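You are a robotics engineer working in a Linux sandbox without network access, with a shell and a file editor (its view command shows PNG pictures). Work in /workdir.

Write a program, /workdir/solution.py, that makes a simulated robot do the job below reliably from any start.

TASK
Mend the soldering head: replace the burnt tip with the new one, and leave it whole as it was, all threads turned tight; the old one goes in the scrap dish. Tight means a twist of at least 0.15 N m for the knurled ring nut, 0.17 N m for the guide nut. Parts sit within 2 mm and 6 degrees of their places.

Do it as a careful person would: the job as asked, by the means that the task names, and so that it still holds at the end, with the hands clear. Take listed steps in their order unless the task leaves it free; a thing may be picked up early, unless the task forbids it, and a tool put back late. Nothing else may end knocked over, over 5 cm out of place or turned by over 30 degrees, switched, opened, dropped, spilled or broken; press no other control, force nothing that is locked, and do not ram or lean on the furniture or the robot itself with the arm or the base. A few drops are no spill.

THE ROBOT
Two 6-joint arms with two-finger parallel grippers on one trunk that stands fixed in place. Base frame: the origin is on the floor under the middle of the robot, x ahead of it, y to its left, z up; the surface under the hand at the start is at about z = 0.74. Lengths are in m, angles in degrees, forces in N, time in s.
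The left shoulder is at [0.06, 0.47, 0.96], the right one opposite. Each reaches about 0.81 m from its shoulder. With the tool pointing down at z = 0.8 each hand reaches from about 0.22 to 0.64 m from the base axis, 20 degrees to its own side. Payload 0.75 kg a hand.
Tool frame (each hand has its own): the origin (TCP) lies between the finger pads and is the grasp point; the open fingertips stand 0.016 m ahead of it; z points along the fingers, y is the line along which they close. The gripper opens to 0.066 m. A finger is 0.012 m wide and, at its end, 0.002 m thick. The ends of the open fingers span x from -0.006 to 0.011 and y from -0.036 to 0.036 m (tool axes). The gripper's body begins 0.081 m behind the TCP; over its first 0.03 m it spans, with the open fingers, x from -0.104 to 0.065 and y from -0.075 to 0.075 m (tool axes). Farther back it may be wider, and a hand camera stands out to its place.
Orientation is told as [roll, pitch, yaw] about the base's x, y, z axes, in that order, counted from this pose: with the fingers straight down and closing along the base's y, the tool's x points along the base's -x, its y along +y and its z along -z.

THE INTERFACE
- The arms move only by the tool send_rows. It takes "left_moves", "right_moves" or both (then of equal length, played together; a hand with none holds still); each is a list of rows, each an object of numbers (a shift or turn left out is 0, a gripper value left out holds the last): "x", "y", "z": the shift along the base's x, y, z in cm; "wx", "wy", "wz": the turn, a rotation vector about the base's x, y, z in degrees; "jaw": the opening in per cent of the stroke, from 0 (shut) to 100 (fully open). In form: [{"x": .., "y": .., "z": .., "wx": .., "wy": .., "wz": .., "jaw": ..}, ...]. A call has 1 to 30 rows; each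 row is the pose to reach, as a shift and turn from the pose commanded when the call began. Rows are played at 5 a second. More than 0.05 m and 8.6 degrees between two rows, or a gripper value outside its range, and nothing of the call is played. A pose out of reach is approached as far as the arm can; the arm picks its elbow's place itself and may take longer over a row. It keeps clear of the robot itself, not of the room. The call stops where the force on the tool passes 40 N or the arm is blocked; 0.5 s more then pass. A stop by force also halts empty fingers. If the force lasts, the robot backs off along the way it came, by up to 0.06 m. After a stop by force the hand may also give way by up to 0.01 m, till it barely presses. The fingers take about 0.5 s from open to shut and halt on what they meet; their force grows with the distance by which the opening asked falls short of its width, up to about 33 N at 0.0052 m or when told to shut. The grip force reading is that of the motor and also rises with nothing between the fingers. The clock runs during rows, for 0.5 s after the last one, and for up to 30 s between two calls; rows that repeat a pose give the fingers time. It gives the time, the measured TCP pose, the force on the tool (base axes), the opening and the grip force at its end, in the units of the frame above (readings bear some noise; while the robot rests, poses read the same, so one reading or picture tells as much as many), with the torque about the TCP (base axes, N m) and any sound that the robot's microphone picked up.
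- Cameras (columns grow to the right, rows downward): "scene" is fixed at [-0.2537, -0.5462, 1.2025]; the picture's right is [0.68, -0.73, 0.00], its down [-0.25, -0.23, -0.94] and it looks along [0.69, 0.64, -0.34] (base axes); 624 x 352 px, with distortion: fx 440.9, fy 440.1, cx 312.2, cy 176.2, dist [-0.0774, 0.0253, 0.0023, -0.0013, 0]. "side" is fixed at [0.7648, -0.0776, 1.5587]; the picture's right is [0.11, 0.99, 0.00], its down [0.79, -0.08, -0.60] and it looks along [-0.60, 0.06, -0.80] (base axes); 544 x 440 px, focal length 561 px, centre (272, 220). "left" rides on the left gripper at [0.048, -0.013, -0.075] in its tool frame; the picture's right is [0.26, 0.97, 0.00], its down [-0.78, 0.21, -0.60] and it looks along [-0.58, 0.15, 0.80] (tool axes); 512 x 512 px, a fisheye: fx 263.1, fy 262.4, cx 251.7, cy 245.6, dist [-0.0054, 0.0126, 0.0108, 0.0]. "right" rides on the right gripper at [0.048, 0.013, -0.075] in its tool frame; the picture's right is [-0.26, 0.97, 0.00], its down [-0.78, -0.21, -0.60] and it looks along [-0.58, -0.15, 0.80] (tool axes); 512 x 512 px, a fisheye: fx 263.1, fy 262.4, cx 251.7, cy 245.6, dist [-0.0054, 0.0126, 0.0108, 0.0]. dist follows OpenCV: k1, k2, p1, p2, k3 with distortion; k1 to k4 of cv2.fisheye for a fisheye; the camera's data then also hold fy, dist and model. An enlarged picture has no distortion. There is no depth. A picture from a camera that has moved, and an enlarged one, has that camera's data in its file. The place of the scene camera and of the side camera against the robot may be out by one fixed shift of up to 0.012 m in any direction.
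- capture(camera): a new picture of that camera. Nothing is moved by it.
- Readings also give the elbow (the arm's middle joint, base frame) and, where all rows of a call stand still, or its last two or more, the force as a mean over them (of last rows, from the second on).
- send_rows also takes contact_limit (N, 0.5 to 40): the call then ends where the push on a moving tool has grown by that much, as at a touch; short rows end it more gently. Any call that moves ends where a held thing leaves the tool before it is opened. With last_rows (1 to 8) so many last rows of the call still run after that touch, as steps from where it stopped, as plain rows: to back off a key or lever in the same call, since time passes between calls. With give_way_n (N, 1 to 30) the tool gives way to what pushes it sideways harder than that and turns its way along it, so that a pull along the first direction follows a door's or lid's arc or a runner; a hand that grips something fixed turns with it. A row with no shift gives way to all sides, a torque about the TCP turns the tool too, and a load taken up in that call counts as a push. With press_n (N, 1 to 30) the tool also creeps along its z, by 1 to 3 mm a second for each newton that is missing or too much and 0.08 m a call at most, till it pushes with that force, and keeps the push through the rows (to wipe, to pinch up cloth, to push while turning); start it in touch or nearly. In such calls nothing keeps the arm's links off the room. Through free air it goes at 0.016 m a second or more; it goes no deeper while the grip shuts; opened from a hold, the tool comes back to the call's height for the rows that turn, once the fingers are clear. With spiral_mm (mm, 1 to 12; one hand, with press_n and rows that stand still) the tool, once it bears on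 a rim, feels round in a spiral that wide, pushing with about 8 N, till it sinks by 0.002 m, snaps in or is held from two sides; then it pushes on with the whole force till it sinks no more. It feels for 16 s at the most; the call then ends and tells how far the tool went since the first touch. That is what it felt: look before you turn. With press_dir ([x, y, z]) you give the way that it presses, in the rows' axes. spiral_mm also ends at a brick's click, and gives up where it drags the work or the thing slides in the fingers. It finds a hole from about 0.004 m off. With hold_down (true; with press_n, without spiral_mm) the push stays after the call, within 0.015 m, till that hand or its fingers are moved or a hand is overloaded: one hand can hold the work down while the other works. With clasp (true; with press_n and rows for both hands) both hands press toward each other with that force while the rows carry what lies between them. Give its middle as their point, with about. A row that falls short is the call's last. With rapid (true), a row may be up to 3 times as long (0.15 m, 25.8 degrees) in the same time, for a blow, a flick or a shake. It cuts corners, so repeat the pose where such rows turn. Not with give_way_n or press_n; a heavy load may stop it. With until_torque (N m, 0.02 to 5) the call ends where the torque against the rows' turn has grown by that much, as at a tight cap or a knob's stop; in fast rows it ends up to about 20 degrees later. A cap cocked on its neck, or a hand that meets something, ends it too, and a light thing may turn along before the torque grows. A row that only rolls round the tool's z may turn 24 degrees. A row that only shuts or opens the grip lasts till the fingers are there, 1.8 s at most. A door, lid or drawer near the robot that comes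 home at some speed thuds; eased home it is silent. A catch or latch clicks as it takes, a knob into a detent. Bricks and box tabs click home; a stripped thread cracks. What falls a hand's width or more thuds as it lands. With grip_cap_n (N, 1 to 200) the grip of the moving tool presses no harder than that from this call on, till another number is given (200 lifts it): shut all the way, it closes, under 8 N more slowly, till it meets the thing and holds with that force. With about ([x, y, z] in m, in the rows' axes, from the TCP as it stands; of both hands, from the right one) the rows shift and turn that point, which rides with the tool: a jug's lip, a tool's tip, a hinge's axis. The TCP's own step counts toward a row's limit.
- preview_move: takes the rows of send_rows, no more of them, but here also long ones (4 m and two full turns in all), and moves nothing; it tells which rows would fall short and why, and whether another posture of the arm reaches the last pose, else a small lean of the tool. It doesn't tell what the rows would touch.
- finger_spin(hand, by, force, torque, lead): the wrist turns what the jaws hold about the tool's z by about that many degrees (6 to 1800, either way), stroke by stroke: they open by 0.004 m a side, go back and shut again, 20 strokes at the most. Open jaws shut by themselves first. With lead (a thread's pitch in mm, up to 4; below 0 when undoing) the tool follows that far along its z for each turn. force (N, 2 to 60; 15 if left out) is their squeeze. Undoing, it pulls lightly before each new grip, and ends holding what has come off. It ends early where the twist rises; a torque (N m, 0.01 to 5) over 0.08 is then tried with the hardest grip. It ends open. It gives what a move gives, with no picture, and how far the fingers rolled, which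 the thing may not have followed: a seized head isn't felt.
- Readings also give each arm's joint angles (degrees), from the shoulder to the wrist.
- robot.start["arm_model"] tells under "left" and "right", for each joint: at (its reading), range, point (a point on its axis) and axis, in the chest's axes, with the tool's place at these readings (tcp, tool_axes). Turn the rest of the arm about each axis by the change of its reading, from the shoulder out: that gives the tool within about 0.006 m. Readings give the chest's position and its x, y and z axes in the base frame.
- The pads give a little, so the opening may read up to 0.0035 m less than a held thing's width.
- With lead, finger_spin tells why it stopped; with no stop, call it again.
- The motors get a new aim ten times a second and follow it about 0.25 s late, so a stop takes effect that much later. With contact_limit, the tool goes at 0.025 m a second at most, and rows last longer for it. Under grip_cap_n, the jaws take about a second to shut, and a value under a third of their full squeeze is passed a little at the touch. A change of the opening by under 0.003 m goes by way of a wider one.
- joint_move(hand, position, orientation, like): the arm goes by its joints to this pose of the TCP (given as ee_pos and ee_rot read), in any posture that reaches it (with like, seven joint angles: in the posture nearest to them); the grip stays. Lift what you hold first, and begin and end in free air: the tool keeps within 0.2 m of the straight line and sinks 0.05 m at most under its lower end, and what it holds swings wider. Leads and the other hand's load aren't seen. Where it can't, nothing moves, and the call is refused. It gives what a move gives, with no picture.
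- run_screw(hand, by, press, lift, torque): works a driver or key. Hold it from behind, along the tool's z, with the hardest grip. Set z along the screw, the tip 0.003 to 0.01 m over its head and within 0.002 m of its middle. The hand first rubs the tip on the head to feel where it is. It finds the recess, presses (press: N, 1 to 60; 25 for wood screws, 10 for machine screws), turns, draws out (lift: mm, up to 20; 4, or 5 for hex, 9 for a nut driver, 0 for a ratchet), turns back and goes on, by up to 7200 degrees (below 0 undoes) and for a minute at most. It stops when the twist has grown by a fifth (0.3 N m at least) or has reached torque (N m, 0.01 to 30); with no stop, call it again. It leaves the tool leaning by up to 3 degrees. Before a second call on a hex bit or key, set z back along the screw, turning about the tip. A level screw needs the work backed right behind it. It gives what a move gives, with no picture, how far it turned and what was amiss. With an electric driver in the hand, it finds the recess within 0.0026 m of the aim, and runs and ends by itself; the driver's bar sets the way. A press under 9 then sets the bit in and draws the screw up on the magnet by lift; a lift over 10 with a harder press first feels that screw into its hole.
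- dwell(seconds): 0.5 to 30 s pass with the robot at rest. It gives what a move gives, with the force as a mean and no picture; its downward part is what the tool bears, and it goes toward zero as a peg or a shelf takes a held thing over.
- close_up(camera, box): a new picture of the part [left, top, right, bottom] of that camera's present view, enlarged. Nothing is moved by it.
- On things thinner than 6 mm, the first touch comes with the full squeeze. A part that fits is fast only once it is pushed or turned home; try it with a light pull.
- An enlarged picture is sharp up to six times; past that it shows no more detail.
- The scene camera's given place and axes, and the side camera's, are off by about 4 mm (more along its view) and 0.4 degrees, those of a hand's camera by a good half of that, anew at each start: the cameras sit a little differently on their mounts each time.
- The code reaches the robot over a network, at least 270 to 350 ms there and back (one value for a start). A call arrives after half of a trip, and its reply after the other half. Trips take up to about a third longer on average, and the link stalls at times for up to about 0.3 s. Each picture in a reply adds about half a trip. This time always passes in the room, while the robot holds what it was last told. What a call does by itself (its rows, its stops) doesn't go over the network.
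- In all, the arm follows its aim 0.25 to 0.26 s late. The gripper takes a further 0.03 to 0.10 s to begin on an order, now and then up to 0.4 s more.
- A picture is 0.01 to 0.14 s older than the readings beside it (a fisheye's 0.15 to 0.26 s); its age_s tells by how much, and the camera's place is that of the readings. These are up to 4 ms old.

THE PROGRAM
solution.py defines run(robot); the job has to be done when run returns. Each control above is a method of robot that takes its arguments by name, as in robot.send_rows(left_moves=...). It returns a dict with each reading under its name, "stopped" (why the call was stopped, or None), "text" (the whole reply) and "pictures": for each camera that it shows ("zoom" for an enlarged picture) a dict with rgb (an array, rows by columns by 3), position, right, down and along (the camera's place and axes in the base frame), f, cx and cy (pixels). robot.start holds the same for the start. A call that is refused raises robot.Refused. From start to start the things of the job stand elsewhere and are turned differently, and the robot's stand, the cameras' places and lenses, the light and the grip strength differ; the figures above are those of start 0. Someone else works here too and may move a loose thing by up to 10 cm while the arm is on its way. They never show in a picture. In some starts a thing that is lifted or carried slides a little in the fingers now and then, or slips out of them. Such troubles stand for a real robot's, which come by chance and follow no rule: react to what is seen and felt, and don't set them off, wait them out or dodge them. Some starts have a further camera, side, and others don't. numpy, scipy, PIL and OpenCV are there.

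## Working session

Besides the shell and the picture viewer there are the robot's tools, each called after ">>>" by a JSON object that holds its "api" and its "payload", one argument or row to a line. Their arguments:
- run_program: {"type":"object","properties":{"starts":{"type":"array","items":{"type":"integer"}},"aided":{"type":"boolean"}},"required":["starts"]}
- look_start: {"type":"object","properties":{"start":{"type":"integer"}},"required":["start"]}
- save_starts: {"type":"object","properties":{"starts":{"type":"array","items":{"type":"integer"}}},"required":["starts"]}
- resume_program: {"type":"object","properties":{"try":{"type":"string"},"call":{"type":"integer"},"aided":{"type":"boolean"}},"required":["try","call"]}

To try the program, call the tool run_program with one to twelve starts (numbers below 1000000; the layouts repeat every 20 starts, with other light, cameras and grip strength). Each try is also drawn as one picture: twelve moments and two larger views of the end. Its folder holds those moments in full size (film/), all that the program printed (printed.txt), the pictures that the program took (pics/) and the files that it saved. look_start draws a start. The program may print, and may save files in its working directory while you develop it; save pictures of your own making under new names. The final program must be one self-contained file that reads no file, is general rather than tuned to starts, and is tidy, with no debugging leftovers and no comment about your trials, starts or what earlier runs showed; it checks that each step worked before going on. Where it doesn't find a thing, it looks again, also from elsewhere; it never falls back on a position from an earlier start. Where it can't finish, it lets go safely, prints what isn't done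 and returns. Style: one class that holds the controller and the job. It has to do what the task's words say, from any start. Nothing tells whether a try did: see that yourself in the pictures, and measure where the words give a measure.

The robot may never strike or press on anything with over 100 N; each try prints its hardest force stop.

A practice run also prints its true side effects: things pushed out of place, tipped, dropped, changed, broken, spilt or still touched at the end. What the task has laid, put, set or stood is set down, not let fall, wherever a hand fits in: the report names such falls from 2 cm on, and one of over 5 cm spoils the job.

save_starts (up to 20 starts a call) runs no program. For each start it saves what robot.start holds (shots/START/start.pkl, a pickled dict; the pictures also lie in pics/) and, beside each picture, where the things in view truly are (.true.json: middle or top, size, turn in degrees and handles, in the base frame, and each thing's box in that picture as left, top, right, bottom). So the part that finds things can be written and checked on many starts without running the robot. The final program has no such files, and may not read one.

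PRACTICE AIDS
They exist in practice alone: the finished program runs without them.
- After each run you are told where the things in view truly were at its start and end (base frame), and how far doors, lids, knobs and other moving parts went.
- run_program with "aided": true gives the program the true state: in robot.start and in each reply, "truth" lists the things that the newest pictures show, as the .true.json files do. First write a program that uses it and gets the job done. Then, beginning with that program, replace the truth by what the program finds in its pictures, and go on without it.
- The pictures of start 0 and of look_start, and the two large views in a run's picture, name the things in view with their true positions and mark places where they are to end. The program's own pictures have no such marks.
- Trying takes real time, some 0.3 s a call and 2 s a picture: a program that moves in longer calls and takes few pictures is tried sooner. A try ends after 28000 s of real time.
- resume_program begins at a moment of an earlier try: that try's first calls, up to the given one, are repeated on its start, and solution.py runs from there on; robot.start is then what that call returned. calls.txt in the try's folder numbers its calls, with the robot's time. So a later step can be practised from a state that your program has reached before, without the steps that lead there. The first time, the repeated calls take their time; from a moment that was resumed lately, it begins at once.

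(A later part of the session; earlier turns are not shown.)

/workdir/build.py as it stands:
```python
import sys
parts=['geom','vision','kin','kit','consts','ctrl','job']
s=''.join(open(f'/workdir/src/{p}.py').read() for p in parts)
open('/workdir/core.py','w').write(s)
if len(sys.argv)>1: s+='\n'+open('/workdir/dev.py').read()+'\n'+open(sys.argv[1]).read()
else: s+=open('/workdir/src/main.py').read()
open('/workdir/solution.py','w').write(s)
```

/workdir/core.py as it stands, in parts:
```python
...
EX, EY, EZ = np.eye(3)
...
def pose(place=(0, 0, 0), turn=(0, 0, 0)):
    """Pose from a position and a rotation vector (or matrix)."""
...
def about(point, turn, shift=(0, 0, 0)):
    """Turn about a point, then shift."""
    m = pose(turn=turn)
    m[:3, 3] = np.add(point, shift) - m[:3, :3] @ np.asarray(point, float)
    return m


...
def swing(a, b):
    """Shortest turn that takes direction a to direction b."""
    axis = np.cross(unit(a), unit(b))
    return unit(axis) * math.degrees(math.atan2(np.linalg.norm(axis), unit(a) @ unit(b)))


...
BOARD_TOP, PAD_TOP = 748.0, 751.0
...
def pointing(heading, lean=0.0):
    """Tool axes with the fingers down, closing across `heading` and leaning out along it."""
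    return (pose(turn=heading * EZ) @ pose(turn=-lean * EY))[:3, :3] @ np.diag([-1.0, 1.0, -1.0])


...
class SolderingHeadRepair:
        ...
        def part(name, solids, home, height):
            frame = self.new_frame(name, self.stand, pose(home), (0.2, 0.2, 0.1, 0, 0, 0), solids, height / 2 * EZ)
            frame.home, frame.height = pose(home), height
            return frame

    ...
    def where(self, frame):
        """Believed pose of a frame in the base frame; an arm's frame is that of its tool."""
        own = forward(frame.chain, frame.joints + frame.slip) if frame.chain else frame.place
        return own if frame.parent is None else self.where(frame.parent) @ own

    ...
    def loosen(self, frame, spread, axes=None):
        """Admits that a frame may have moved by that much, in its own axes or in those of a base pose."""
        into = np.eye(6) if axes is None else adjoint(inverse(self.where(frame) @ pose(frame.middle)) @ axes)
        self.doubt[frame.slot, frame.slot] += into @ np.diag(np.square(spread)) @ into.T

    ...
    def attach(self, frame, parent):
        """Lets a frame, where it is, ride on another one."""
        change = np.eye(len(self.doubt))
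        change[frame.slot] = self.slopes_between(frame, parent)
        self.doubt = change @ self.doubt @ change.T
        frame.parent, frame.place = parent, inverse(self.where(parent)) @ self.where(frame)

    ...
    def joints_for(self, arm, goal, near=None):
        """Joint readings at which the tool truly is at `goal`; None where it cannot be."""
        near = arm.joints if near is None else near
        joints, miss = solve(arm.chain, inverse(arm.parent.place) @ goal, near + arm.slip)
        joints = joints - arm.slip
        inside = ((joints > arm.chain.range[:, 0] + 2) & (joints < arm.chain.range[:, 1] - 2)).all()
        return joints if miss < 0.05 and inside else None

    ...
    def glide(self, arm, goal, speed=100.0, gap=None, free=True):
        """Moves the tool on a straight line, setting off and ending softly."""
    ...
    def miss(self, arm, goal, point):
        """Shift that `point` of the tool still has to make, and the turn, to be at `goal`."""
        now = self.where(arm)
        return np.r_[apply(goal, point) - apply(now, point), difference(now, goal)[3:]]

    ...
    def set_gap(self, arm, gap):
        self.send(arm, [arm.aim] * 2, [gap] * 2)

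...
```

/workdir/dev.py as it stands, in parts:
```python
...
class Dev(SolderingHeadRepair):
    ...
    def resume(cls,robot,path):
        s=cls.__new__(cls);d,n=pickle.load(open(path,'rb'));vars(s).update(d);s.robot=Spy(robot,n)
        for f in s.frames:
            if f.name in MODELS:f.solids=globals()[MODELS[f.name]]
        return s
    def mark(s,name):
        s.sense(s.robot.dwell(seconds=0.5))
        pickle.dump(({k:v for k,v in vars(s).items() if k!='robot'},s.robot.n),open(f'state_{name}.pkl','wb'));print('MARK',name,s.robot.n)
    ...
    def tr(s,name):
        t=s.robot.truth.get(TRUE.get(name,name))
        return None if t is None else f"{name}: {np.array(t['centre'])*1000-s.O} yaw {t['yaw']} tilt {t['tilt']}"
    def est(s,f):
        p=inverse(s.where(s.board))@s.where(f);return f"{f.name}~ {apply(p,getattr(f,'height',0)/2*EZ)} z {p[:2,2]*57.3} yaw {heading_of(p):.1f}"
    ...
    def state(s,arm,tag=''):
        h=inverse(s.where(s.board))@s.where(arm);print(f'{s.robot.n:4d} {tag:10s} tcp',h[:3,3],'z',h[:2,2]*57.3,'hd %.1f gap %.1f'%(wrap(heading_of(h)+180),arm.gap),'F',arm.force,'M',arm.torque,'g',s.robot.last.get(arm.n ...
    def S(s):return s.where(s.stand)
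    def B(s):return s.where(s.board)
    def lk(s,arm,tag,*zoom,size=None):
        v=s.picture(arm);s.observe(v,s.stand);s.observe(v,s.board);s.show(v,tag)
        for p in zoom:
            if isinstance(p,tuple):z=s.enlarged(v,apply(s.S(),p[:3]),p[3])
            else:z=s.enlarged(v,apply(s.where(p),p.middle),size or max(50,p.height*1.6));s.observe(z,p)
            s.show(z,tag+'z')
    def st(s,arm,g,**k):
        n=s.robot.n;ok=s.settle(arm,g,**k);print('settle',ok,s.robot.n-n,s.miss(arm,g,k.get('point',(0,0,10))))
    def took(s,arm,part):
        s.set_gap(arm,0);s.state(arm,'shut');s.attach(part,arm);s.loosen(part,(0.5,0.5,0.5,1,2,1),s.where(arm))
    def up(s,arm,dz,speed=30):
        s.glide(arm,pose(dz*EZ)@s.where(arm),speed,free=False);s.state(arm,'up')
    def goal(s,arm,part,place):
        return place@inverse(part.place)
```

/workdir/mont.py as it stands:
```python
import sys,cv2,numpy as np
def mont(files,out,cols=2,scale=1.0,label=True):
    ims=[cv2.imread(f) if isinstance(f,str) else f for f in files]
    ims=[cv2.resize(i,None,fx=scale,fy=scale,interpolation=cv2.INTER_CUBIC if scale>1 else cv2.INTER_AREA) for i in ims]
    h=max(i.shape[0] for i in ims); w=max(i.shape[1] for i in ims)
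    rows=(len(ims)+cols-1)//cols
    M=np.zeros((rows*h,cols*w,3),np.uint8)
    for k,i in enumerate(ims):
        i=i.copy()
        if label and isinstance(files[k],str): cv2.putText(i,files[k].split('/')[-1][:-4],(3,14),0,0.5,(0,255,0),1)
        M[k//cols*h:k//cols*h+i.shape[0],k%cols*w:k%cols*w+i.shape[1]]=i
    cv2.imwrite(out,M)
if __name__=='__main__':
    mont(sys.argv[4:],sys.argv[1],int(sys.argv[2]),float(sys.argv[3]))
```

```bash
cd /workdir && head -75 runs/017_start2/printed.txt | cut -c1-170; ls runs/017_start2/*.png | tr '\n' ' '; python mont.py v/a.png 4 0.9 $(ls runs/017_start2/d0*.png | head -16)
```

```text
 127 obs lw stand      True ag 0.58 n 378 sur 1.5 [ 0.08  0.11 -0.44  0.01  0.02  0.  ] 0.05s
 127 obs lw board      True ag 0.71 n 224 sur 2.2 [ 0.08 -0.02  0.67 -0.03 -0.01  0.01] 0.04s
settle True 3 [ 0.08 -0.07 -0.22 -0.23  0.04 -0.  ]
 131 shut       tcp [ -8.25 -71.48 884.26] z [0.26 0.19] hd -127.9 gap 23.0 F [ 0.4 -2.  -0.4] M [0.04 0.11 0.03] g 33.3
 132 up         tcp [ -8.59 -71.13 915.67] z [0.28 0.21] hd -127.9 gap 23.0 F [-3.6  4.2 -1.2] M [-0.14 -0.11  0.03] g 33.0
 133 obs lw stand      True ag 0.62 n 347 sur 1.6 [-0.24  0.05 -0.68  0.    0.05  0.01] 0.05s
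 133 obs lw board      True ag 0.75 n 233 sur 1.8 [ 0.1   0.04  0.65 -0.01 -0.03  0.03] 0.04s
 134 obs lz guide nut  True ag 0.60 n 422 sur 3.3 [-0.4  -1.02  1.19  0.71 -0.54 -0.11] 0.12s
guide nut: [ -8. -73. 903.] yaw 83.0 tilt 0 guide nut~ [ -9.19 -72.14 903.75] z [-0.44 -0.56] yaw -3.0
 135 up         tcp [ -9.1  -69.97 965.77] z [0.23 0.27] hd -127.7 gap 23.0 F [-0.9  2.4 -2. ] M [-0.09 -0.08  0.  ] g 33.2
 139 obs lw stand      False ag 0.40 n 95 sur 1.0 [ 0.66 -0.53 -1.13  0.03  0.03  0.06] 0.08s
 139 obs lw board      True ag 0.77 n 414 sur 1.4 [-0.56 -1.18 -0.09  0.09 -0.1  -0.21] 0.07s
 140 obs lz guide nut  True ag 0.61 n 432 sur 1.3 [ 0.05  0.03  0.26  0.18 -0.15  0.09] 0.05s
settle True 1 [-0.35  0.82 -0.1   0.15  0.17  0.06]
 142 down       tcp [-61.41 145.69 770.3 ] z [ 0.77 -0.14] hd -0.3 gap 23.0 F [-3.   1.9  4.2] M [-0.1   0.02  0.03] g 32.8
miss [ 0.23 -0.42 -0.13  0.18  0.14 -0.02]
 144 up         tcp [-60.27 144.01 801.97] z [ 1.06 -0.54] hd -0.4 gap 35.9 F [-1.3 -1.4 -1.1] M [-0.1  -0.16 -0.06] g 0.1
 145 obs lw stand      False ag 0.27 n 103 sur 1.1 [ 0.36  0.06 -0.1   0.01 -0.02  0.02] 0.03s
 145 obs lw board      True ag 0.78 n 431 sur 0.8 [-0.01 -0.22 -0.11  0.03 -0.01 -0.01] 0.05s
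 146 obs lz guide nut  True ag 0.66 n 452 sur 1.0 [ 0.1   0.63  0.1   0.75 -0.27  0.23] 0.13s
guide nut: [-59. 145. 758.] yaw -149.0 tilt 0 guide nut~ [-59.6  145.36 758.32] z [0.57 0.4 ] yaw 125.0
 147 up         tcp [-61.49 143.54 944.05] z [ 1.3  -1.07] hd -0.4 gap 35.9 F [-1.7  1.4 -0.2] M [-0.07 -0.17  0.01] g 0.1
 149 obs lw stand      True ag 0.66 n 359 sur 1.2 [-0.25 -0.64 -0.56 -0.06  0.01  0.19] 0.05s
 149 obs lw board      True ag 0.67 n 199 sur 1.6 [-0.18  0.16  0.45  0.03  0.06 -0.08] 0.04s
 152 obs lw stand      True ag 0.57 n 380 sur 1.7 [ 0.34 -0.19  0.   -0.06 -0.07  0.2 ] 0.05s
 152 obs lw board      True ag 0.62 n 194 sur 2.5 [-0.19  0.17  0.42  0.06  0.08 -0.16] 0.04s
 153 obs lz wire guide True ag 0.63 n 610 sur 2.3 [ 0.09  0.35  0.99  0.01 -0.11  0.47] 0.10s
settle True 8 [ 0.15  0.14  0.12  0.14 -0.01  0.17]
settle True 2 [-0.16  0.35 -0.11  0.18  0.06 -0.03]
 165 obs lw stand      True ag 0.59 n 411 sur 2.3 [-0.6  -0.42 -0.   -0.05 -0.04  0.11] 0.05s
 165 obs lw board      True ag 0.64 n 171 sur 1.5 [-0.02  0.15  0.16  0.07  0.01 -0.09] 0.04s
 166 obs lz wire guide True ag 0.69 n 654 sur 2.1 [-0.07  0.53  0.78 -0.11 -0.16  0.37] 0.09s
 167 shut       tcp [ -8.01 -57.42 866.73] z [ 0.05 -0.37] hd -92.7 gap 17.3 F [ 1.9 -2.9  0.9] M [ 0.22  0.13 -0.02] g 32.8
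 168 up         tcp [ -7.53 -56.66 901.42] z [ 0.19 -0.25] hd -92.8 gap 17.3 F [ 1. -2. -1.] M [-0.03 -0.06  0.02] g 33.0
 169 obs lw stand      True ag 0.64 n 388 sur 1.3 [ 0.12  0.46 -0.16  0.05 -0.05 -0.02] 0.05s
 169 obs lw board      True ag 0.69 n 134 sur 0.6 [ 0.01  0.03  0.13  0.01  0.   -0.05] 0.04s
 170 obs lz wire guide True ag 0.66 n 665 sur 3.1 [-0.4  -1.21  0.84 -0.1   0.16 -1.18] 0.13s
wire guide: [ -6. -46. 913.] yaw -94.0 tilt 0 wire guide~ [ -8.74 -72.   900.66] z [0.06 0.21] yaw -3.8
 172 up         tcp [ -8.17 -56.23 949.25] z [ 0.09 -0.18] hd -92.9 gap 17.3 F [ 1.6 -3.3 -0.7] M [-0.1  -0.12  0.02] g 32.9
 175 obs lw stand      True ag 0.60 n 153 sur 2.4 [-0.89 -1.42  0.35 -0.04  0.06 -0.04] 0.04s
 175 obs lw board      True ag 0.75 n 542 sur 4.7 [ 0.15  1.71 -0.15  0.02 -0.09 -0.16] 0.06s
 176 obs lz wire guide True ag 0.71 n 705 sur 0.7 [ 0.07 -0.23 -0.26  0.05  0.09  0.03] 0.11s
settle True 1 [ 0.89  0.16 -0.62  0.16  0.04  0.11]
 178 down       tcp [  3.23 163.85 768.87] z [ 0.77 -0.44] hd -90.1 gap 17.3 F [ 0.8 -1.1  3.7] M [ 0.2   0.19 -0.03] g 33.2
miss [-2.76  1.99  0.07  0.22  0.51 -0.05]
 180 up         tcp [  5.51 162.1  801.44] z [ 1.33 -0.95] hd -89.9 gap 32.3 F [ 2.4 -1.5 -0.9] M [ 0.14  0.11 -0.04] g 0.0
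 181 obs lw stand      True ag 0.59 n 232 sur 2.5 [-0.04 -0.85 -0.02  0.    0.03  0.03] 0.04s
 181 obs lw board      True ag 0.77 n 603 sur 3.4 [ 0.01  0.68 -0.23 -0.01 -0.01 -0.02] 0.06s
 182 obs lz wire guide True ag 0.70 n 655 sur 1.1 [ 0.48  0.64 -0.38  0.07  0.69  0.24] 0.14s
wire guide: [  4. 176. 781.] yaw -91.0 tilt 0 wire guide~ [  3.4  148.47 767.85] z [0.12 0.14] yaw -0.9
 183 up         tcp [  6.52 161.82 974.72] z [ 1.82 -1.24] hd -89.8 gap 32.3 F [ 3.7 -2.5  1.3] M [0.16 0.12 0.06] g 0.1
MARK guide 184
 186 obs lw stand      True ag 0.61 n 424 sur 2.2 [ 1.2  -0.09 -1.15 -0.01 -0.22  0.21] 0.05s
 186 obs lw board      True ag 0.74 n 523 sur 2.4 [-0.34 -0.    0.85 -0.13  0.05  0.01] 0.05s
 188 obs lz ring nut   True ag 0.75 n 330 sur 1.5 [-0.45  0.19  0.66 -0.24  0.11 -0.  ] 0.08s
 191 obs lw stand      True ag 0.65 n 397 sur 1.4 [-0.17  0.16 -0.79 -0.05 -0.01 -0.06] 0.05s
 191 obs lw board      True ag 0.74 n 288 sur 3.4 [-0.02  0.55  0.83  0.12  0.07 -0.02] 0.04s
 192 obs lz ring nut   True ag 0.52 n 434 sur 1.7 [ 0.06 -0.    0.62  0.35  0.19  0.01] 0.08s
settle True 1 [ 0.16 -0.42 -0.78 -0.1  -0.01  0.03]
settle True 0 [ 0.06  0.09  0.84 -0.01  0.02  0.23]
 195 obs lw stand      True ag 0.68 n 399 sur 1.8 [-0.16 -0.5   0.13 -0.14 -0.04  0.03] 0.05s
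 195 obs lw board      True ag 0.66 n 247 sur 2.9 [ 0.03  0.38  0.58  0.08  0.04 -0.03] 0.04s
 196 obs lz ring nut   True ag 0.57 n 451 sur 2.5 [-0.12 -0.08  0.6   0.3   0.09  0.01] 0.08s
settle False 10 [-0.92  0.73  0.82  0.35  0.17  0.14]
MARK ring 207
 208 shut       tcp [ -5.78  -3.09 842.12] z [-0.12 -0.08] hd -132.6 gap 24.0 F [-3.8  4.4  0.1] M [-0.04 -0.13  0.05] g 32.9
 209 loosen     tcp [ -5.68  -3.09 842.12] z [-0.12 -0.08] hd -132.5 gap 24.0 F [0.8 0.6 2.5] M [ 0.24  0.11 -0.12] g 33.0
 210 loosen     tcp [ -5.68  -3.   842.13] z [-0.06 -0.05] hd -131.7 gap 24.0 F [-2.2  4.7  0.5] M [-0.12 -0.01 -0.1 ] g 33.1
 211 loosen     tcp [ -5.68  -3.1  842.13] z [-0.07 -0.09] hd -131.0 gap 23.8 F [1.1 0.7 0.4] M [ 0.2   0.08 -0.18] g 33.0
 217 obs lw stand      True ag 0.67 n 392 sur 0.7 [ 0.36  0.2  -0.07 -0.03 -0.01  0.15] 0.05s
 217 obs lw board      True ag 0.69 n 247 sur 2.0 [ 0.23  0.39  0.13  0.07 -0.04 -0.01] 0.04s
 218 obs lz ring nut   True ag 0.59 n 451 sur 0.8 [ 0.09  0.22  0.38  0.14 -0.01 -0.02] 0.10s
settle True 4 [-0.03 -0.22  0.48 -0.02  0.12  0.19]
3 ring nut: [ -5.  -3. 835.] yaw -99.0 tilt 0 ring nut~ [ -5.49  -3.31 834.23] z [0. 0.] yaw -2.4 
   stand: [ -5.  -3. 809.] yaw -92.0 tilt 0 stand~ [-5.34 -3.33  0.  ] z [0. 0.] yaw -2.4
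runs/017_start2/d0127_a.png runs/017_start2/d0133_nutup.png runs/017_start2/d0134_nutupz.png runs/017_start2/d0139_over.png runs/017_start2/d0140_overz.png runs/017_start2/d0145_laid.png runs/017_start2/d0146_laidz.png runs/017_start2/d0149_g0.png runs/017_start2/d0150_g0z.png runs/017_start2/d0152_g1.png runs/017_start2/d0153_g1z.png runs/017_start2/d0165_g2.png runs/017_start2/d0166_g2z.png runs/017_start2/d0169_gup.png runs/017_start2/d0170_gupz.png runs/017_start2/d0171_gupz.png runs/017_start2/d0175_over.png runs/017_start2/d0176_overz.png runs/017_start2/d0181_laid.png runs/017_start2/d0182_laidz.png runs/017_start2/d0186_r0.png runs/017_start2/d0187_r0z.png runs/017_start2/d0188_r0z.png runs/017_start2/d0191_r1.png runs/017_start2/d0192_r1z.png runs/017_start2/d0195_r2.png runs/017_start2/d0196_r2z.png runs/017_start2/d0217_e.png runs/017_start2/d0218_ez.png runs/017_start2/d0227_e.png runs/017_start2/d0228_ez.png runs/017_start2/d0243_e.png runs/017_start2/d0244_ez.png runs/017_start2/d0252_e.png runs/017_start2/d0253_ez.png runs/017_start2/d0266_e.png runs/017_start2/d0267_ez.png runs/017_start2/film.png 
```

View /workdir/v/a.png

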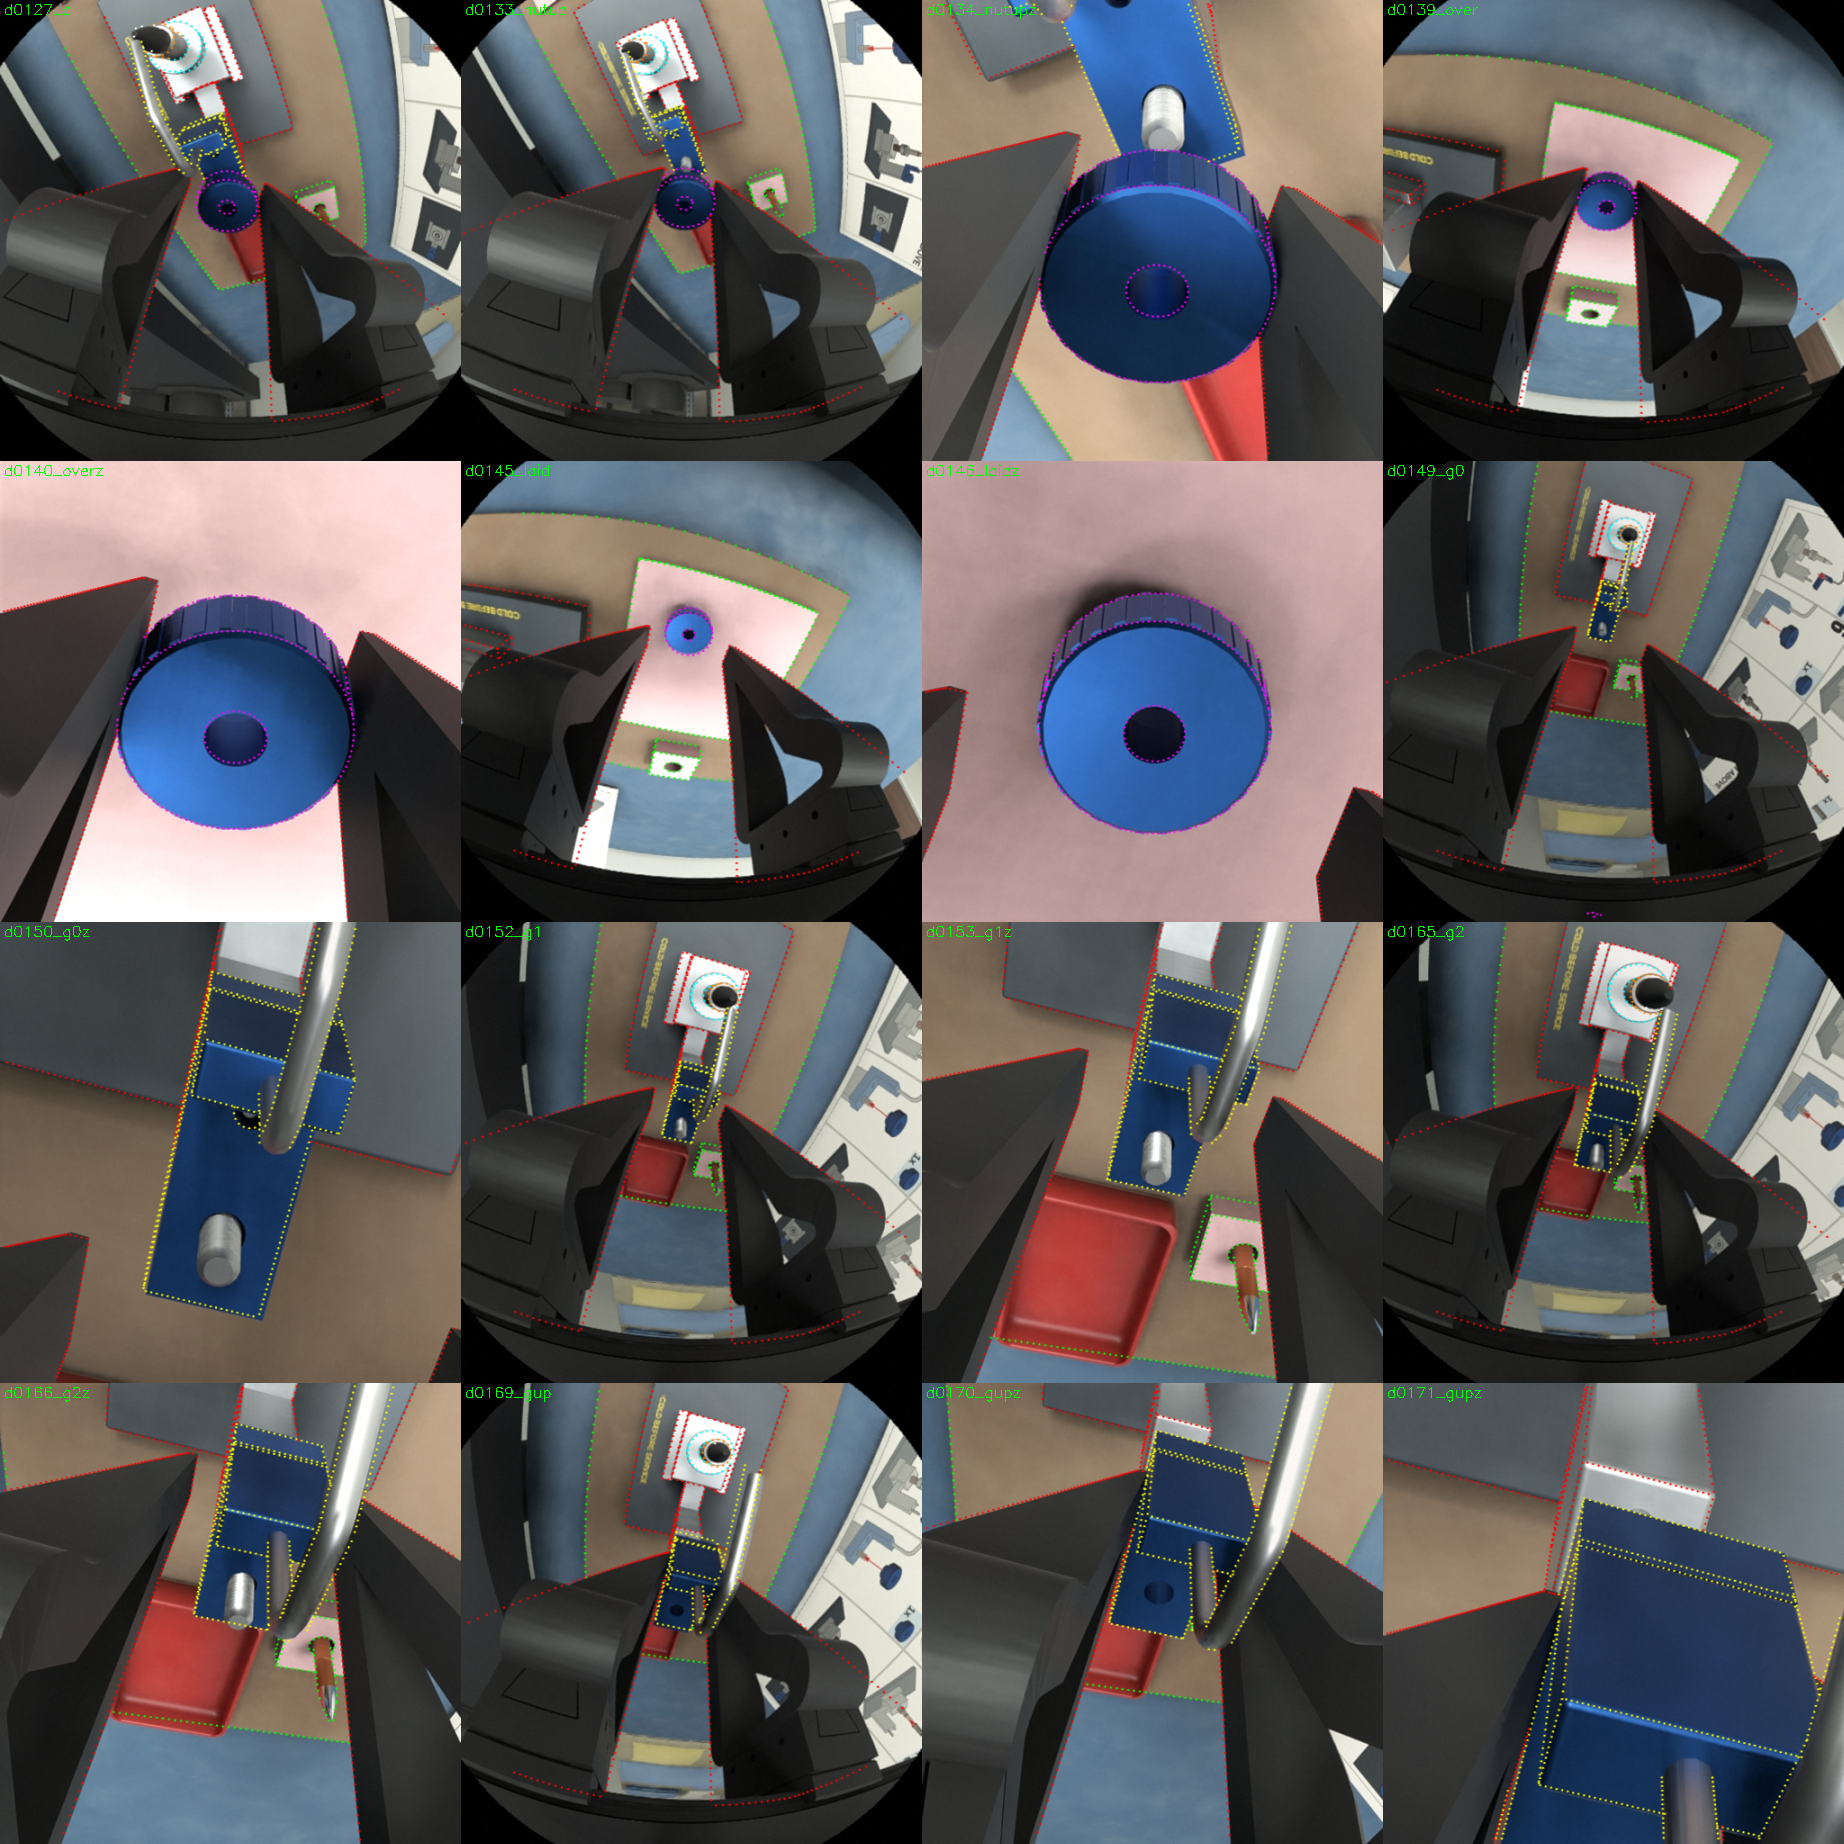

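```bash
cd /workdir && python mont.py v/a.png 4 0.9 $(ls runs/017_start2/d0*.png | sed -n '19,27p;35,37p')
```

```text
(no output)
```

View /workdir/v/a.png

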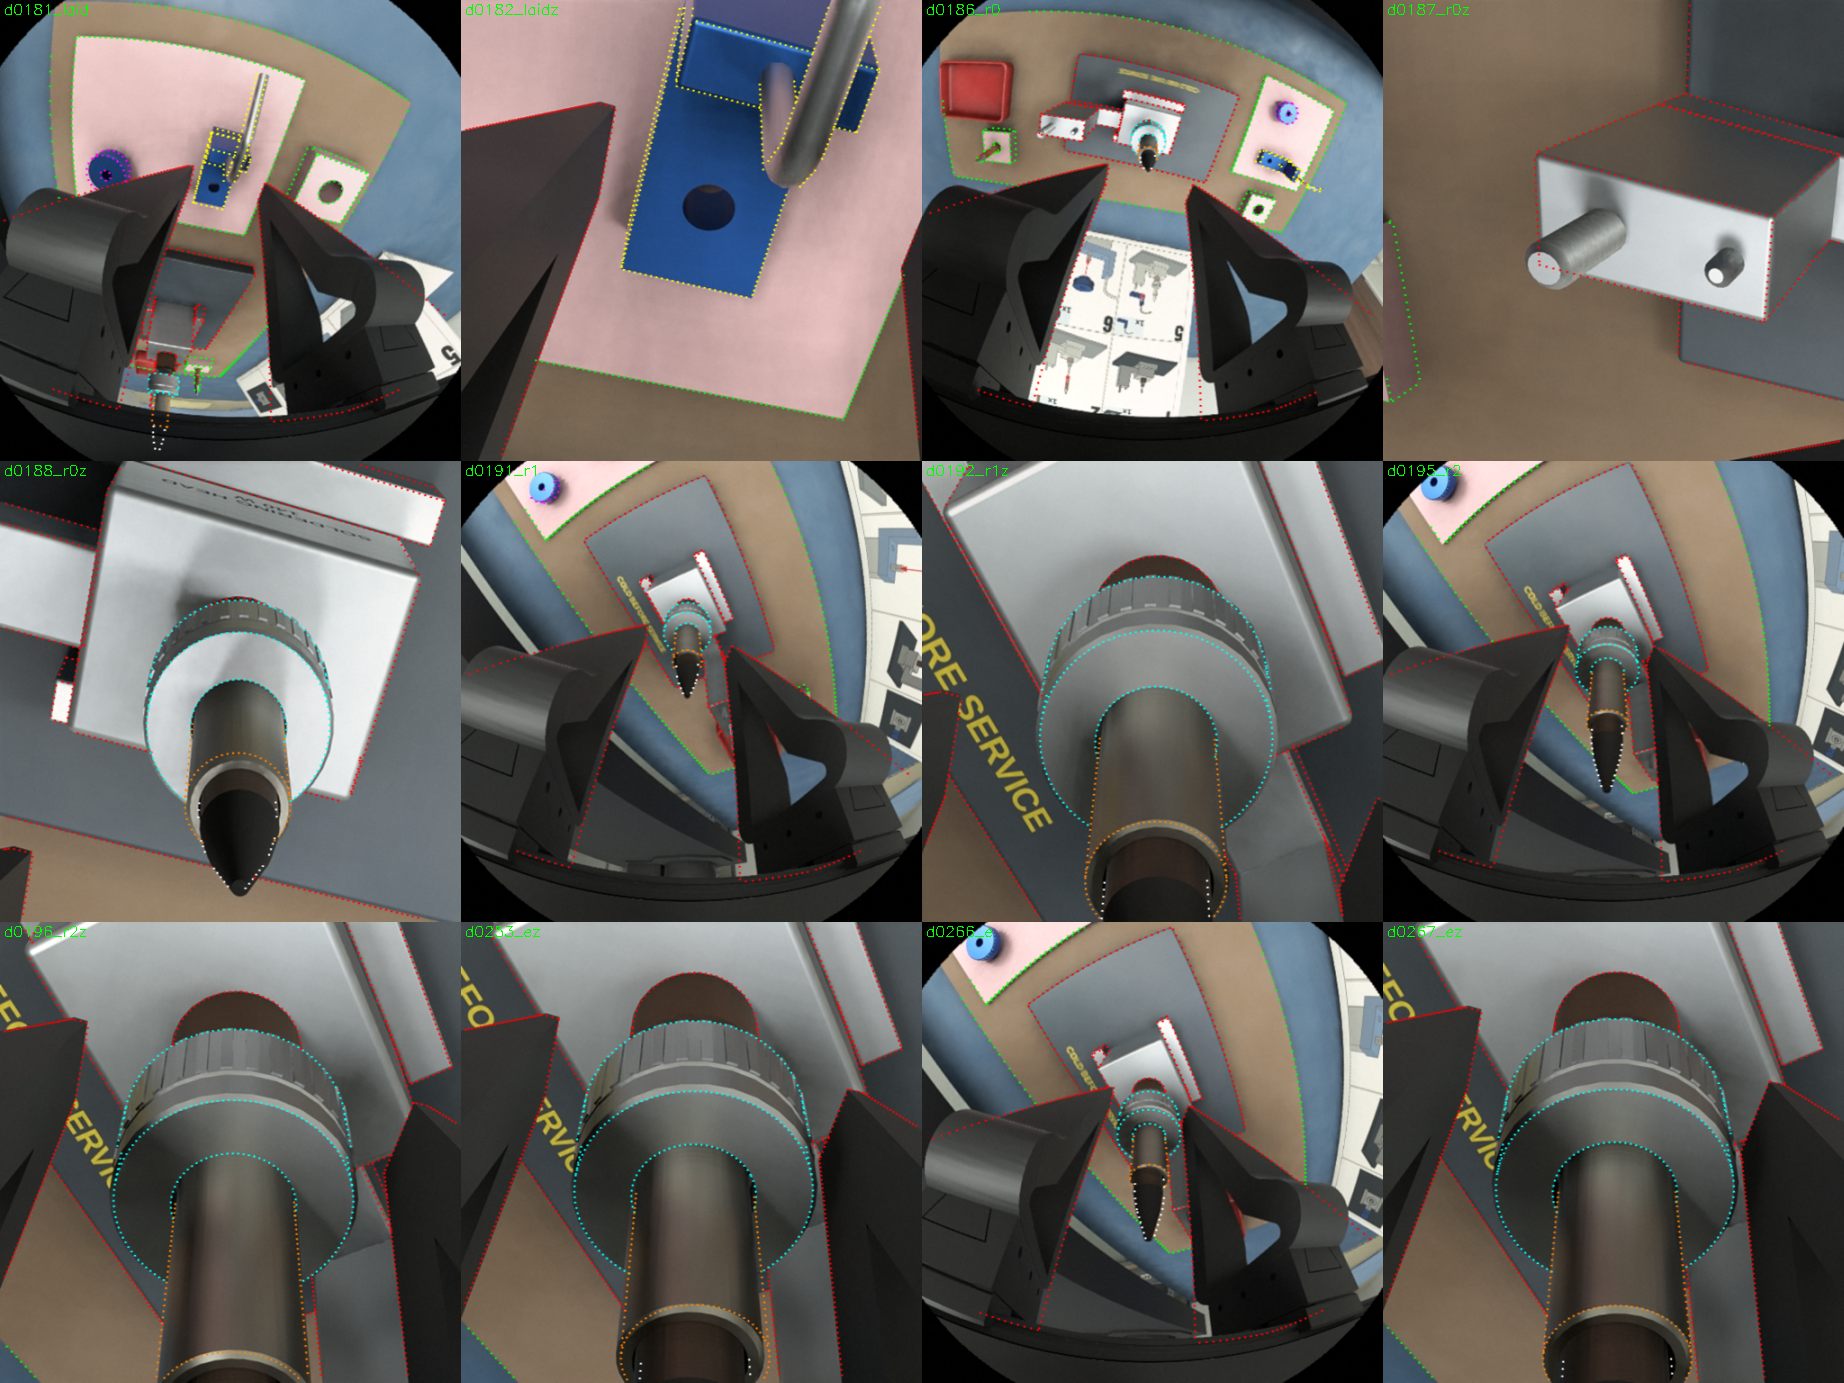

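```bash
cd /workdir && cat >> dev.py <<'EOF'
    def put(s,L,part,x,y,z,hd,gap,hover=8,across=1.5,lift=30):
        g=s.B()@pose((x,y,z),pointing(hd));h=s.where(L);p=s.where(part)
        R_=g[:3,:3]@h[:3,:3].T
        place=pose(g[:3,3],R_@p[:3,:3]);place=about(place[:3,3],swing(place[:3,2],EZ))@place
        gl=lambda dz:pose(dz*EZ)@s.goal(L,part,place)
        s.glide(L,gl(h[2,3]-gl(0)[2,3]),150);s.glide(L,gl(hover+17),100);s.lk(L,'over',part);s.st(L,gl(hover),across=across,point=part.place[:3,3])
        s.glide(L,gl(-2),20,free=False);s.state(L,'down');print('miss',s.miss(L,gl(0),(0,0,10)))
        s.attach(part,s.board);s.set_gap(L,gap);s.up(L,lift);s.loosen(part,(1,1,1,1,1,1));s.lk(L,'laid',part);print(s.tr(part.name),s.est(part))
EOF
cat > exp9.py <<'EOF'
def run(robot):
    s=Dev.resume(robot,'/workdir/runs/017_start2/state_end.pkl');L,R=s.arms;s.verbose=False
    rp=lambda z,hd:s.S()@pose(z*EZ,pointing(hd))
    q=s.joints_for(R,s.S()@pose((-110,-120,900),pointing(50,60)));print(q)
    s.glide(R,s.S()@pose((-90,-220,1000),pointing(40,30)),200);s.glide(R,s.S()@pose((-110,-120,900),pointing(50,60)),150)
    def side(tag,z=845,size=70):s.lk(R,'s'+tag,(0,0,z,size))
    side('0')
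    r=s.ring_nut;s.took(L,r);s.up(L,20,20);side('1');s.up(L,55,40);s.lk(L,'up',r);side('2');side('3',905);print(s.tr('ring nut'),s.est(r),s.tr('sleeve'))
    s.up(L,30,100);s.put(L,r,-60,195,PAD_TOP,0,36);s.up(L,150,150)
    p=s.sleeve;sp=lambda z:s.S()@pose((0,0,z),pointing(0))@pose((-3,0,0))
    s.glide(L,sp(930),150,gap=26);s.lk(L,'s0',p);s.glide(L,sp(890),60);s.st(L,sp(890),across=0.6);s.glide(L,sp(870),30);s.st(L,sp(870),across=0.5);s.lk(L,'s1',p)
    s.took(L,p);s.up(L,70,40);s.lk(L,'up',p);side('4');side('5',920);print(s.tr('sleeve'),s.est(p),s.tr('burnt tip'))
    s.mark('sleeve')
    s.put(L,p,72,165,BOARD_TOP,0,26,hover=17,across=0.3,lift=50);s.up(L,130,150)
    p=s.old_tip
    s.glide(L,sp(930),150,gap=24);s.lk(L,'t0',p);s.glide(L,sp(900),60);s.st(L,sp(900),across=0.6);s.glide(L,sp(876),30);s.st(L,sp(876),across=0.5);s.lk(L,'t1',p)
    s.mark('tip')
    s.took(L,p);s.up(L,45,30);s.lk(L,'up',p,(0,0,850,50));side('6',840,60);side('7',900);print(s.tr('burnt tip'),s.est(p))
    s.mark('end')
EOF
python build.py exp9.py
```

```text
(no output)
```

>>> {"api": "resume_program", "payload": {
  "try": "017_start2",
  "call": 274,
  "aided": true
}}

```text
start 2: the program ran to its end; ended at 814 s after 88 calls; force stops 0; side effects: head burnt is still touched; picture: runs/018_start2/film.png
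truly, at the start (base frame, m): new tip middle [0.4, -0.09, 0.778], turned -90.0 degrees; tip sleeve middle [0.35, 0.09, 0.852], turned -90.0 degrees; wire guide middle [0.35, 0.048, 0.878], turned -90.0 degrees; knurled ring nut middle [0.35, 0.09, 0.833], turned -90.0 degrees; guide nut middle [0.35, 0.02, 0.865], turned -90.0 degrees; burnt tip middle [0.35, 0.09, 0.862], turned -90.0 degrees; scrap dish top [0.33, -0.123, 0.752], turned 86.0 degrees; service stand middle [0.35, 0.09, 0.809], turned -90.0 degrees; brown kit board middle [0.35, 0.07, 0.751], turned -90.0 degrees; scrap dish middle [0.33, -0.123, 0.758], turned 86.0 degrees; soldering head leaflet middle [0.613, -0.011, 0.873], turned -93.0 degrees
truly, at the end (base frame, m): new tip middle [0.4, -0.09, 0.778], turned -90.0 degrees; tip sleeve middle [0.422, 0.255, 0.766], turned -89.0 degrees; wire guide middle [0.354, 0.266, 0.781], turned -91.0 degrees; knurled ring nut middle [0.292, 0.284, 0.759], turned 33.0 degrees; guide nut middle [0.291, 0.235, 0.758], turned -149.0 degrees; burnt tip middle [0.344, 0.088, 0.903], turned -92.0 degrees; scrap dish top [0.33, -0.123, 0.752], turned 87.0 degrees; service stand middle [0.345, 0.087, 0.809], turned -92.0 degrees; brown kit board middle [0.35, 0.07, 0.751], turned -90.0 degrees; scrap dish middle [0.33, -0.123, 0.758], turned 87.0 degrees; soldering head leaflet middle [0.613, -0.011, 0.873], turned -93.0 degrees
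.13 0.19 0.01] g 32.8
ring nut: [ -5.  -3. 910.] yaw -100.0 tilt 0 ring nut~ [ -5.07  -3.02 910.14] z [-0.16 -0.08] yaw -2.4 sleeve: [ -6.  -3. 852.] yaw -91.0 tilt 0
 290 up         tcp [ -5.28  -2.52 950.92] z [-0.06  0.25] hd -132.7 gap 24.1 F [-3.1  2.5 -2.6] M [-0.09 -0.18  0.01] g 32.4
settle True 1 [-0.18  0.68 -0.96  0.05 -0.03 -0.  ]
 297 down       tcp [-59.47 194.07 770.12] z [ 0.31 -0.26] hd -0.2 gap 24.1 F [-2.1  2.2 11.2] M [ 0.12  0.1  -0.05] g 33.0
miss [-1.27  0.82 -0.45  0.09  0.14  0.23]
 299 up         tcp [-58.35 193.19 801.27] z [ 0.69 -0.82] hd -0.4 gap 36.0 F [-0.7  1.7 -1.2] M [-0.06 -0.15 -0.06] g 0.1
 300 obs lw stand      False ag 0.35 n 42 sur 1.3 [ 0.02  0.28 -0.25  0.03  0.   -0.03] 0.03s
ring nut: [-58. 194. 759.] yaw 33.0 tilt 0 ring nut~ [-59.06 194.09 758.77] z [-0.06  0.12] yaw 129.9
 302 up         tcp [-58.85 192.77 953.17] z [ 0.87 -0.96] hd -0.3 gap 36.0 F [ 1.8 -2.   0.3] M [ 0.12  0.06 -0.02] g 0.1
settle True 9 [-0.4   0.41  0.53  0.29  0.18 -0.04]
settle True 2 [-0.41  0.21  0.04  0.08 -0.13 -0.16]
 321 shut       tcp [ -0.98  -3.2  869.71] z [-0.01 -0.09] hd -2.5 gap 11.2 F [-0.9  0.6  1.1] M [-0.09  0.    0.01] g 33.2
 322 up         tcp [ -0.97  -3.47 933.6 ] z [-0.41  0.3 ] hd -2.4 gap 11.2 F [ 4.7 -6.2  0. ] M [0.09 0.13 0.02] g 32.8
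sleeve: [ -6.  -3. 916.] yaw -91.0 tilt 0 sleeve~ [ -5.48  -2.55 915.52] z [ 1.96 -0.49] yaw -2.3 burnt tip: [ -5.  -4. 862.] yaw -92.0 tilt 0
MARK sleeve 329
settle True 3 [-0.02  0.01  1.08 -0.15 -0.14 -0.03]
 337 down       tcp [ 74.51 165.25 782.96] z [ 1.68 -0.08] hd -0.1 gap 11.2 F [-1.   0.7  1. ] M [-0.13 -0.06  0.01] g 32.5
miss [-0.22 -0.29  1.74  0.08 -0.08  0.13]
 339 up         tcp [ 74.58 164.56 831.48] z [ 1.84 -0.25] hd -0.2 gap 26.2 F [ 5.  -1.5 -1.4] M [ 0.09  0.16 -0.06] g 0.0
sleeve: [ 72. 165. 766.] yaw -89.0 tilt 0 sleeve~ [ 71.76 165.77 765.04] z [0.43 0.07] yaw -0.1
 342 up         tcp [ 75.25 165.36 960.54] z [ 1.82 -0.42] hd -0.3 gap 26.2 F [ 1.9 -1.5 -1.2] M [ 0.01 -0.03  0.  ] g 0.0
settle True 2 [-0.23  0.27  0.78  0.27  0.33 -0.01]
settle True 0 [-0.3   0.13  0.86 -0.06 -0.06  0.18]
MARK tip 352
 353 shut       tcp [ -1.73  -3.48 875.62] z [-0.02 -0.01] hd -2.7 gap 7.5 F [ 0.4 -0.7 -0.1] M [ 0.   -0.12  0.03] g 32.6
 354 up         tcp [ -2.21  -1.86 916.69] z [-0.07  0.23] hd -2.6 gap 7.5 F [ 3.1 -4.5 -0.4] M [0.04 0.02 0.02] g 33.2
burnt tip: [ -6.  -2. 903.] yaw -92.0 tilt 0 burnt tip~ [ -5.91  -1.41 903.32] z [ 0.15 -0.37] yaw -2.3
MARK end 362
```

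```bash
cd /workdir && head -12 runs/018_start2/printed.txt | cut -c1-170; ls runs/018_start2/d*.png | tr '\n' ' '; python mont.py v/a.png 4 0.9 $(ls runs/018_start2/d0*z.png | head -20)
```

```text
[  81.12   14.05  127.92 -120.63   31.3   141.42]
 279 shut       tcp [ -5.7   -3.38 848.28] z [0.12 0.17] hd -132.7 gap 24.1 F [-0.9  2.4 -0.7] M [-0.18 -0.1   0.03] g 33.3
 280 up         tcp [ -5.14  -3.71 866.75] z [0.15 0.06] hd -132.7 gap 24.1 F [ 2.5 -3.1 -0.3] M [ 0.15  0.14 -0.03] g 33.0
 283 up         tcp [ -4.96  -3.44 920.6 ] z [0.14 0.04] hd -132.6 gap 24.1 F [ 4.  -3.6 -0.9] M [0.13 0.19 0.01] g 32.8
ring nut: [ -5.  -3. 910.] yaw -100.0 tilt 0 ring nut~ [ -5.07  -3.02 910.14] z [-0.16 -0.08] yaw -2.4 sleeve: [ -6.  -3. 852.] yaw -91.0 tilt 0
 290 up         tcp [ -5.28  -2.52 950.92] z [-0.06  0.25] hd -132.7 gap 24.1 F [-3.1  2.5 -2.6] M [-0.09 -0.18  0.01] g 32.4
settle True 1 [-0.18  0.68 -0.96  0.05 -0.03 -0.  ]
 297 down       tcp [-59.47 194.07 770.12] z [ 0.31 -0.26] hd -0.2 gap 24.1 F [-2.1  2.2 11.2] M [ 0.12  0.1  -0.05] g 33.0
miss [-1.27  0.82 -0.45  0.09  0.14  0.23]
 299 up         tcp [-58.35 193.19 801.27] z [ 0.69 -0.82] hd -0.4 gap 36.0 F [-0.7  1.7 -1.2] M [-0.06 -0.15 -0.06] g 0.1
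 300 obs lw stand      False ag 0.35 n 42 sur 1.3 [ 0.02  0.28 -0.25  0.03  0.   -0.03] 0.03s
ring nut: [-58. 194. 759.] yaw 33.0 tilt 0 ring nut~ [-59.06 194.09 758.77] z [-0.06  0.12] yaw 129.9
runs/018_start2/d0277_s0.png runs/018_start2/d0278_s0z.png runs/018_start2/d0281_s1.png runs/018_start2/d0282_s1z.png runs/018_start2/d0284_up.png runs/018_start2/d0285_upz.png runs/018_start2/d0286_s2.png runs/018_start2/d0287_s2z.png runs/018_start2/d0288_s3.png runs/018_start2/d0289_s3z.png runs/018_start2/d0294_over.png runs/018_start2/d0295_overz.png runs/018_start2/d0300_laid.png runs/018_start2/d0301_laidz.png runs/018_start2/d0304_s0.png runs/018_start2/d0305_s0z.png runs/018_start2/d0319_s1.png runs/018_start2/d0320_s1z.png runs/018_start2/d0323_up.png runs/018_start2/d0324_upz.png runs/018_start2/d0325_s4.png runs/018_start2/d0326_s4z.png runs/018_start2/d0327_s5.png runs/018_start2/d0328_s5z.png runs/018_start2/d0332_over.png runs/018_start2/d0333_overz.png runs/018_start2/d0340_laid.png runs/018_start2/d0341_laidz.png runs/018_start2/d0344_t0.png runs/018_start2/d0345_t0z.png runs/018_start2/d0350_t1.png runs/018_start2/d0351_t1z.png runs/018_start2/d0355_up.png runs/018_start2/d0356_upz.png runs/018_start2/d0357_upz.png runs/018_start2/d0358_s6.png runs/018_start2/d0359_s6z.png runs/018_start2/d0360_s7.png runs/018_start2/d0361_s7z.png 
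```

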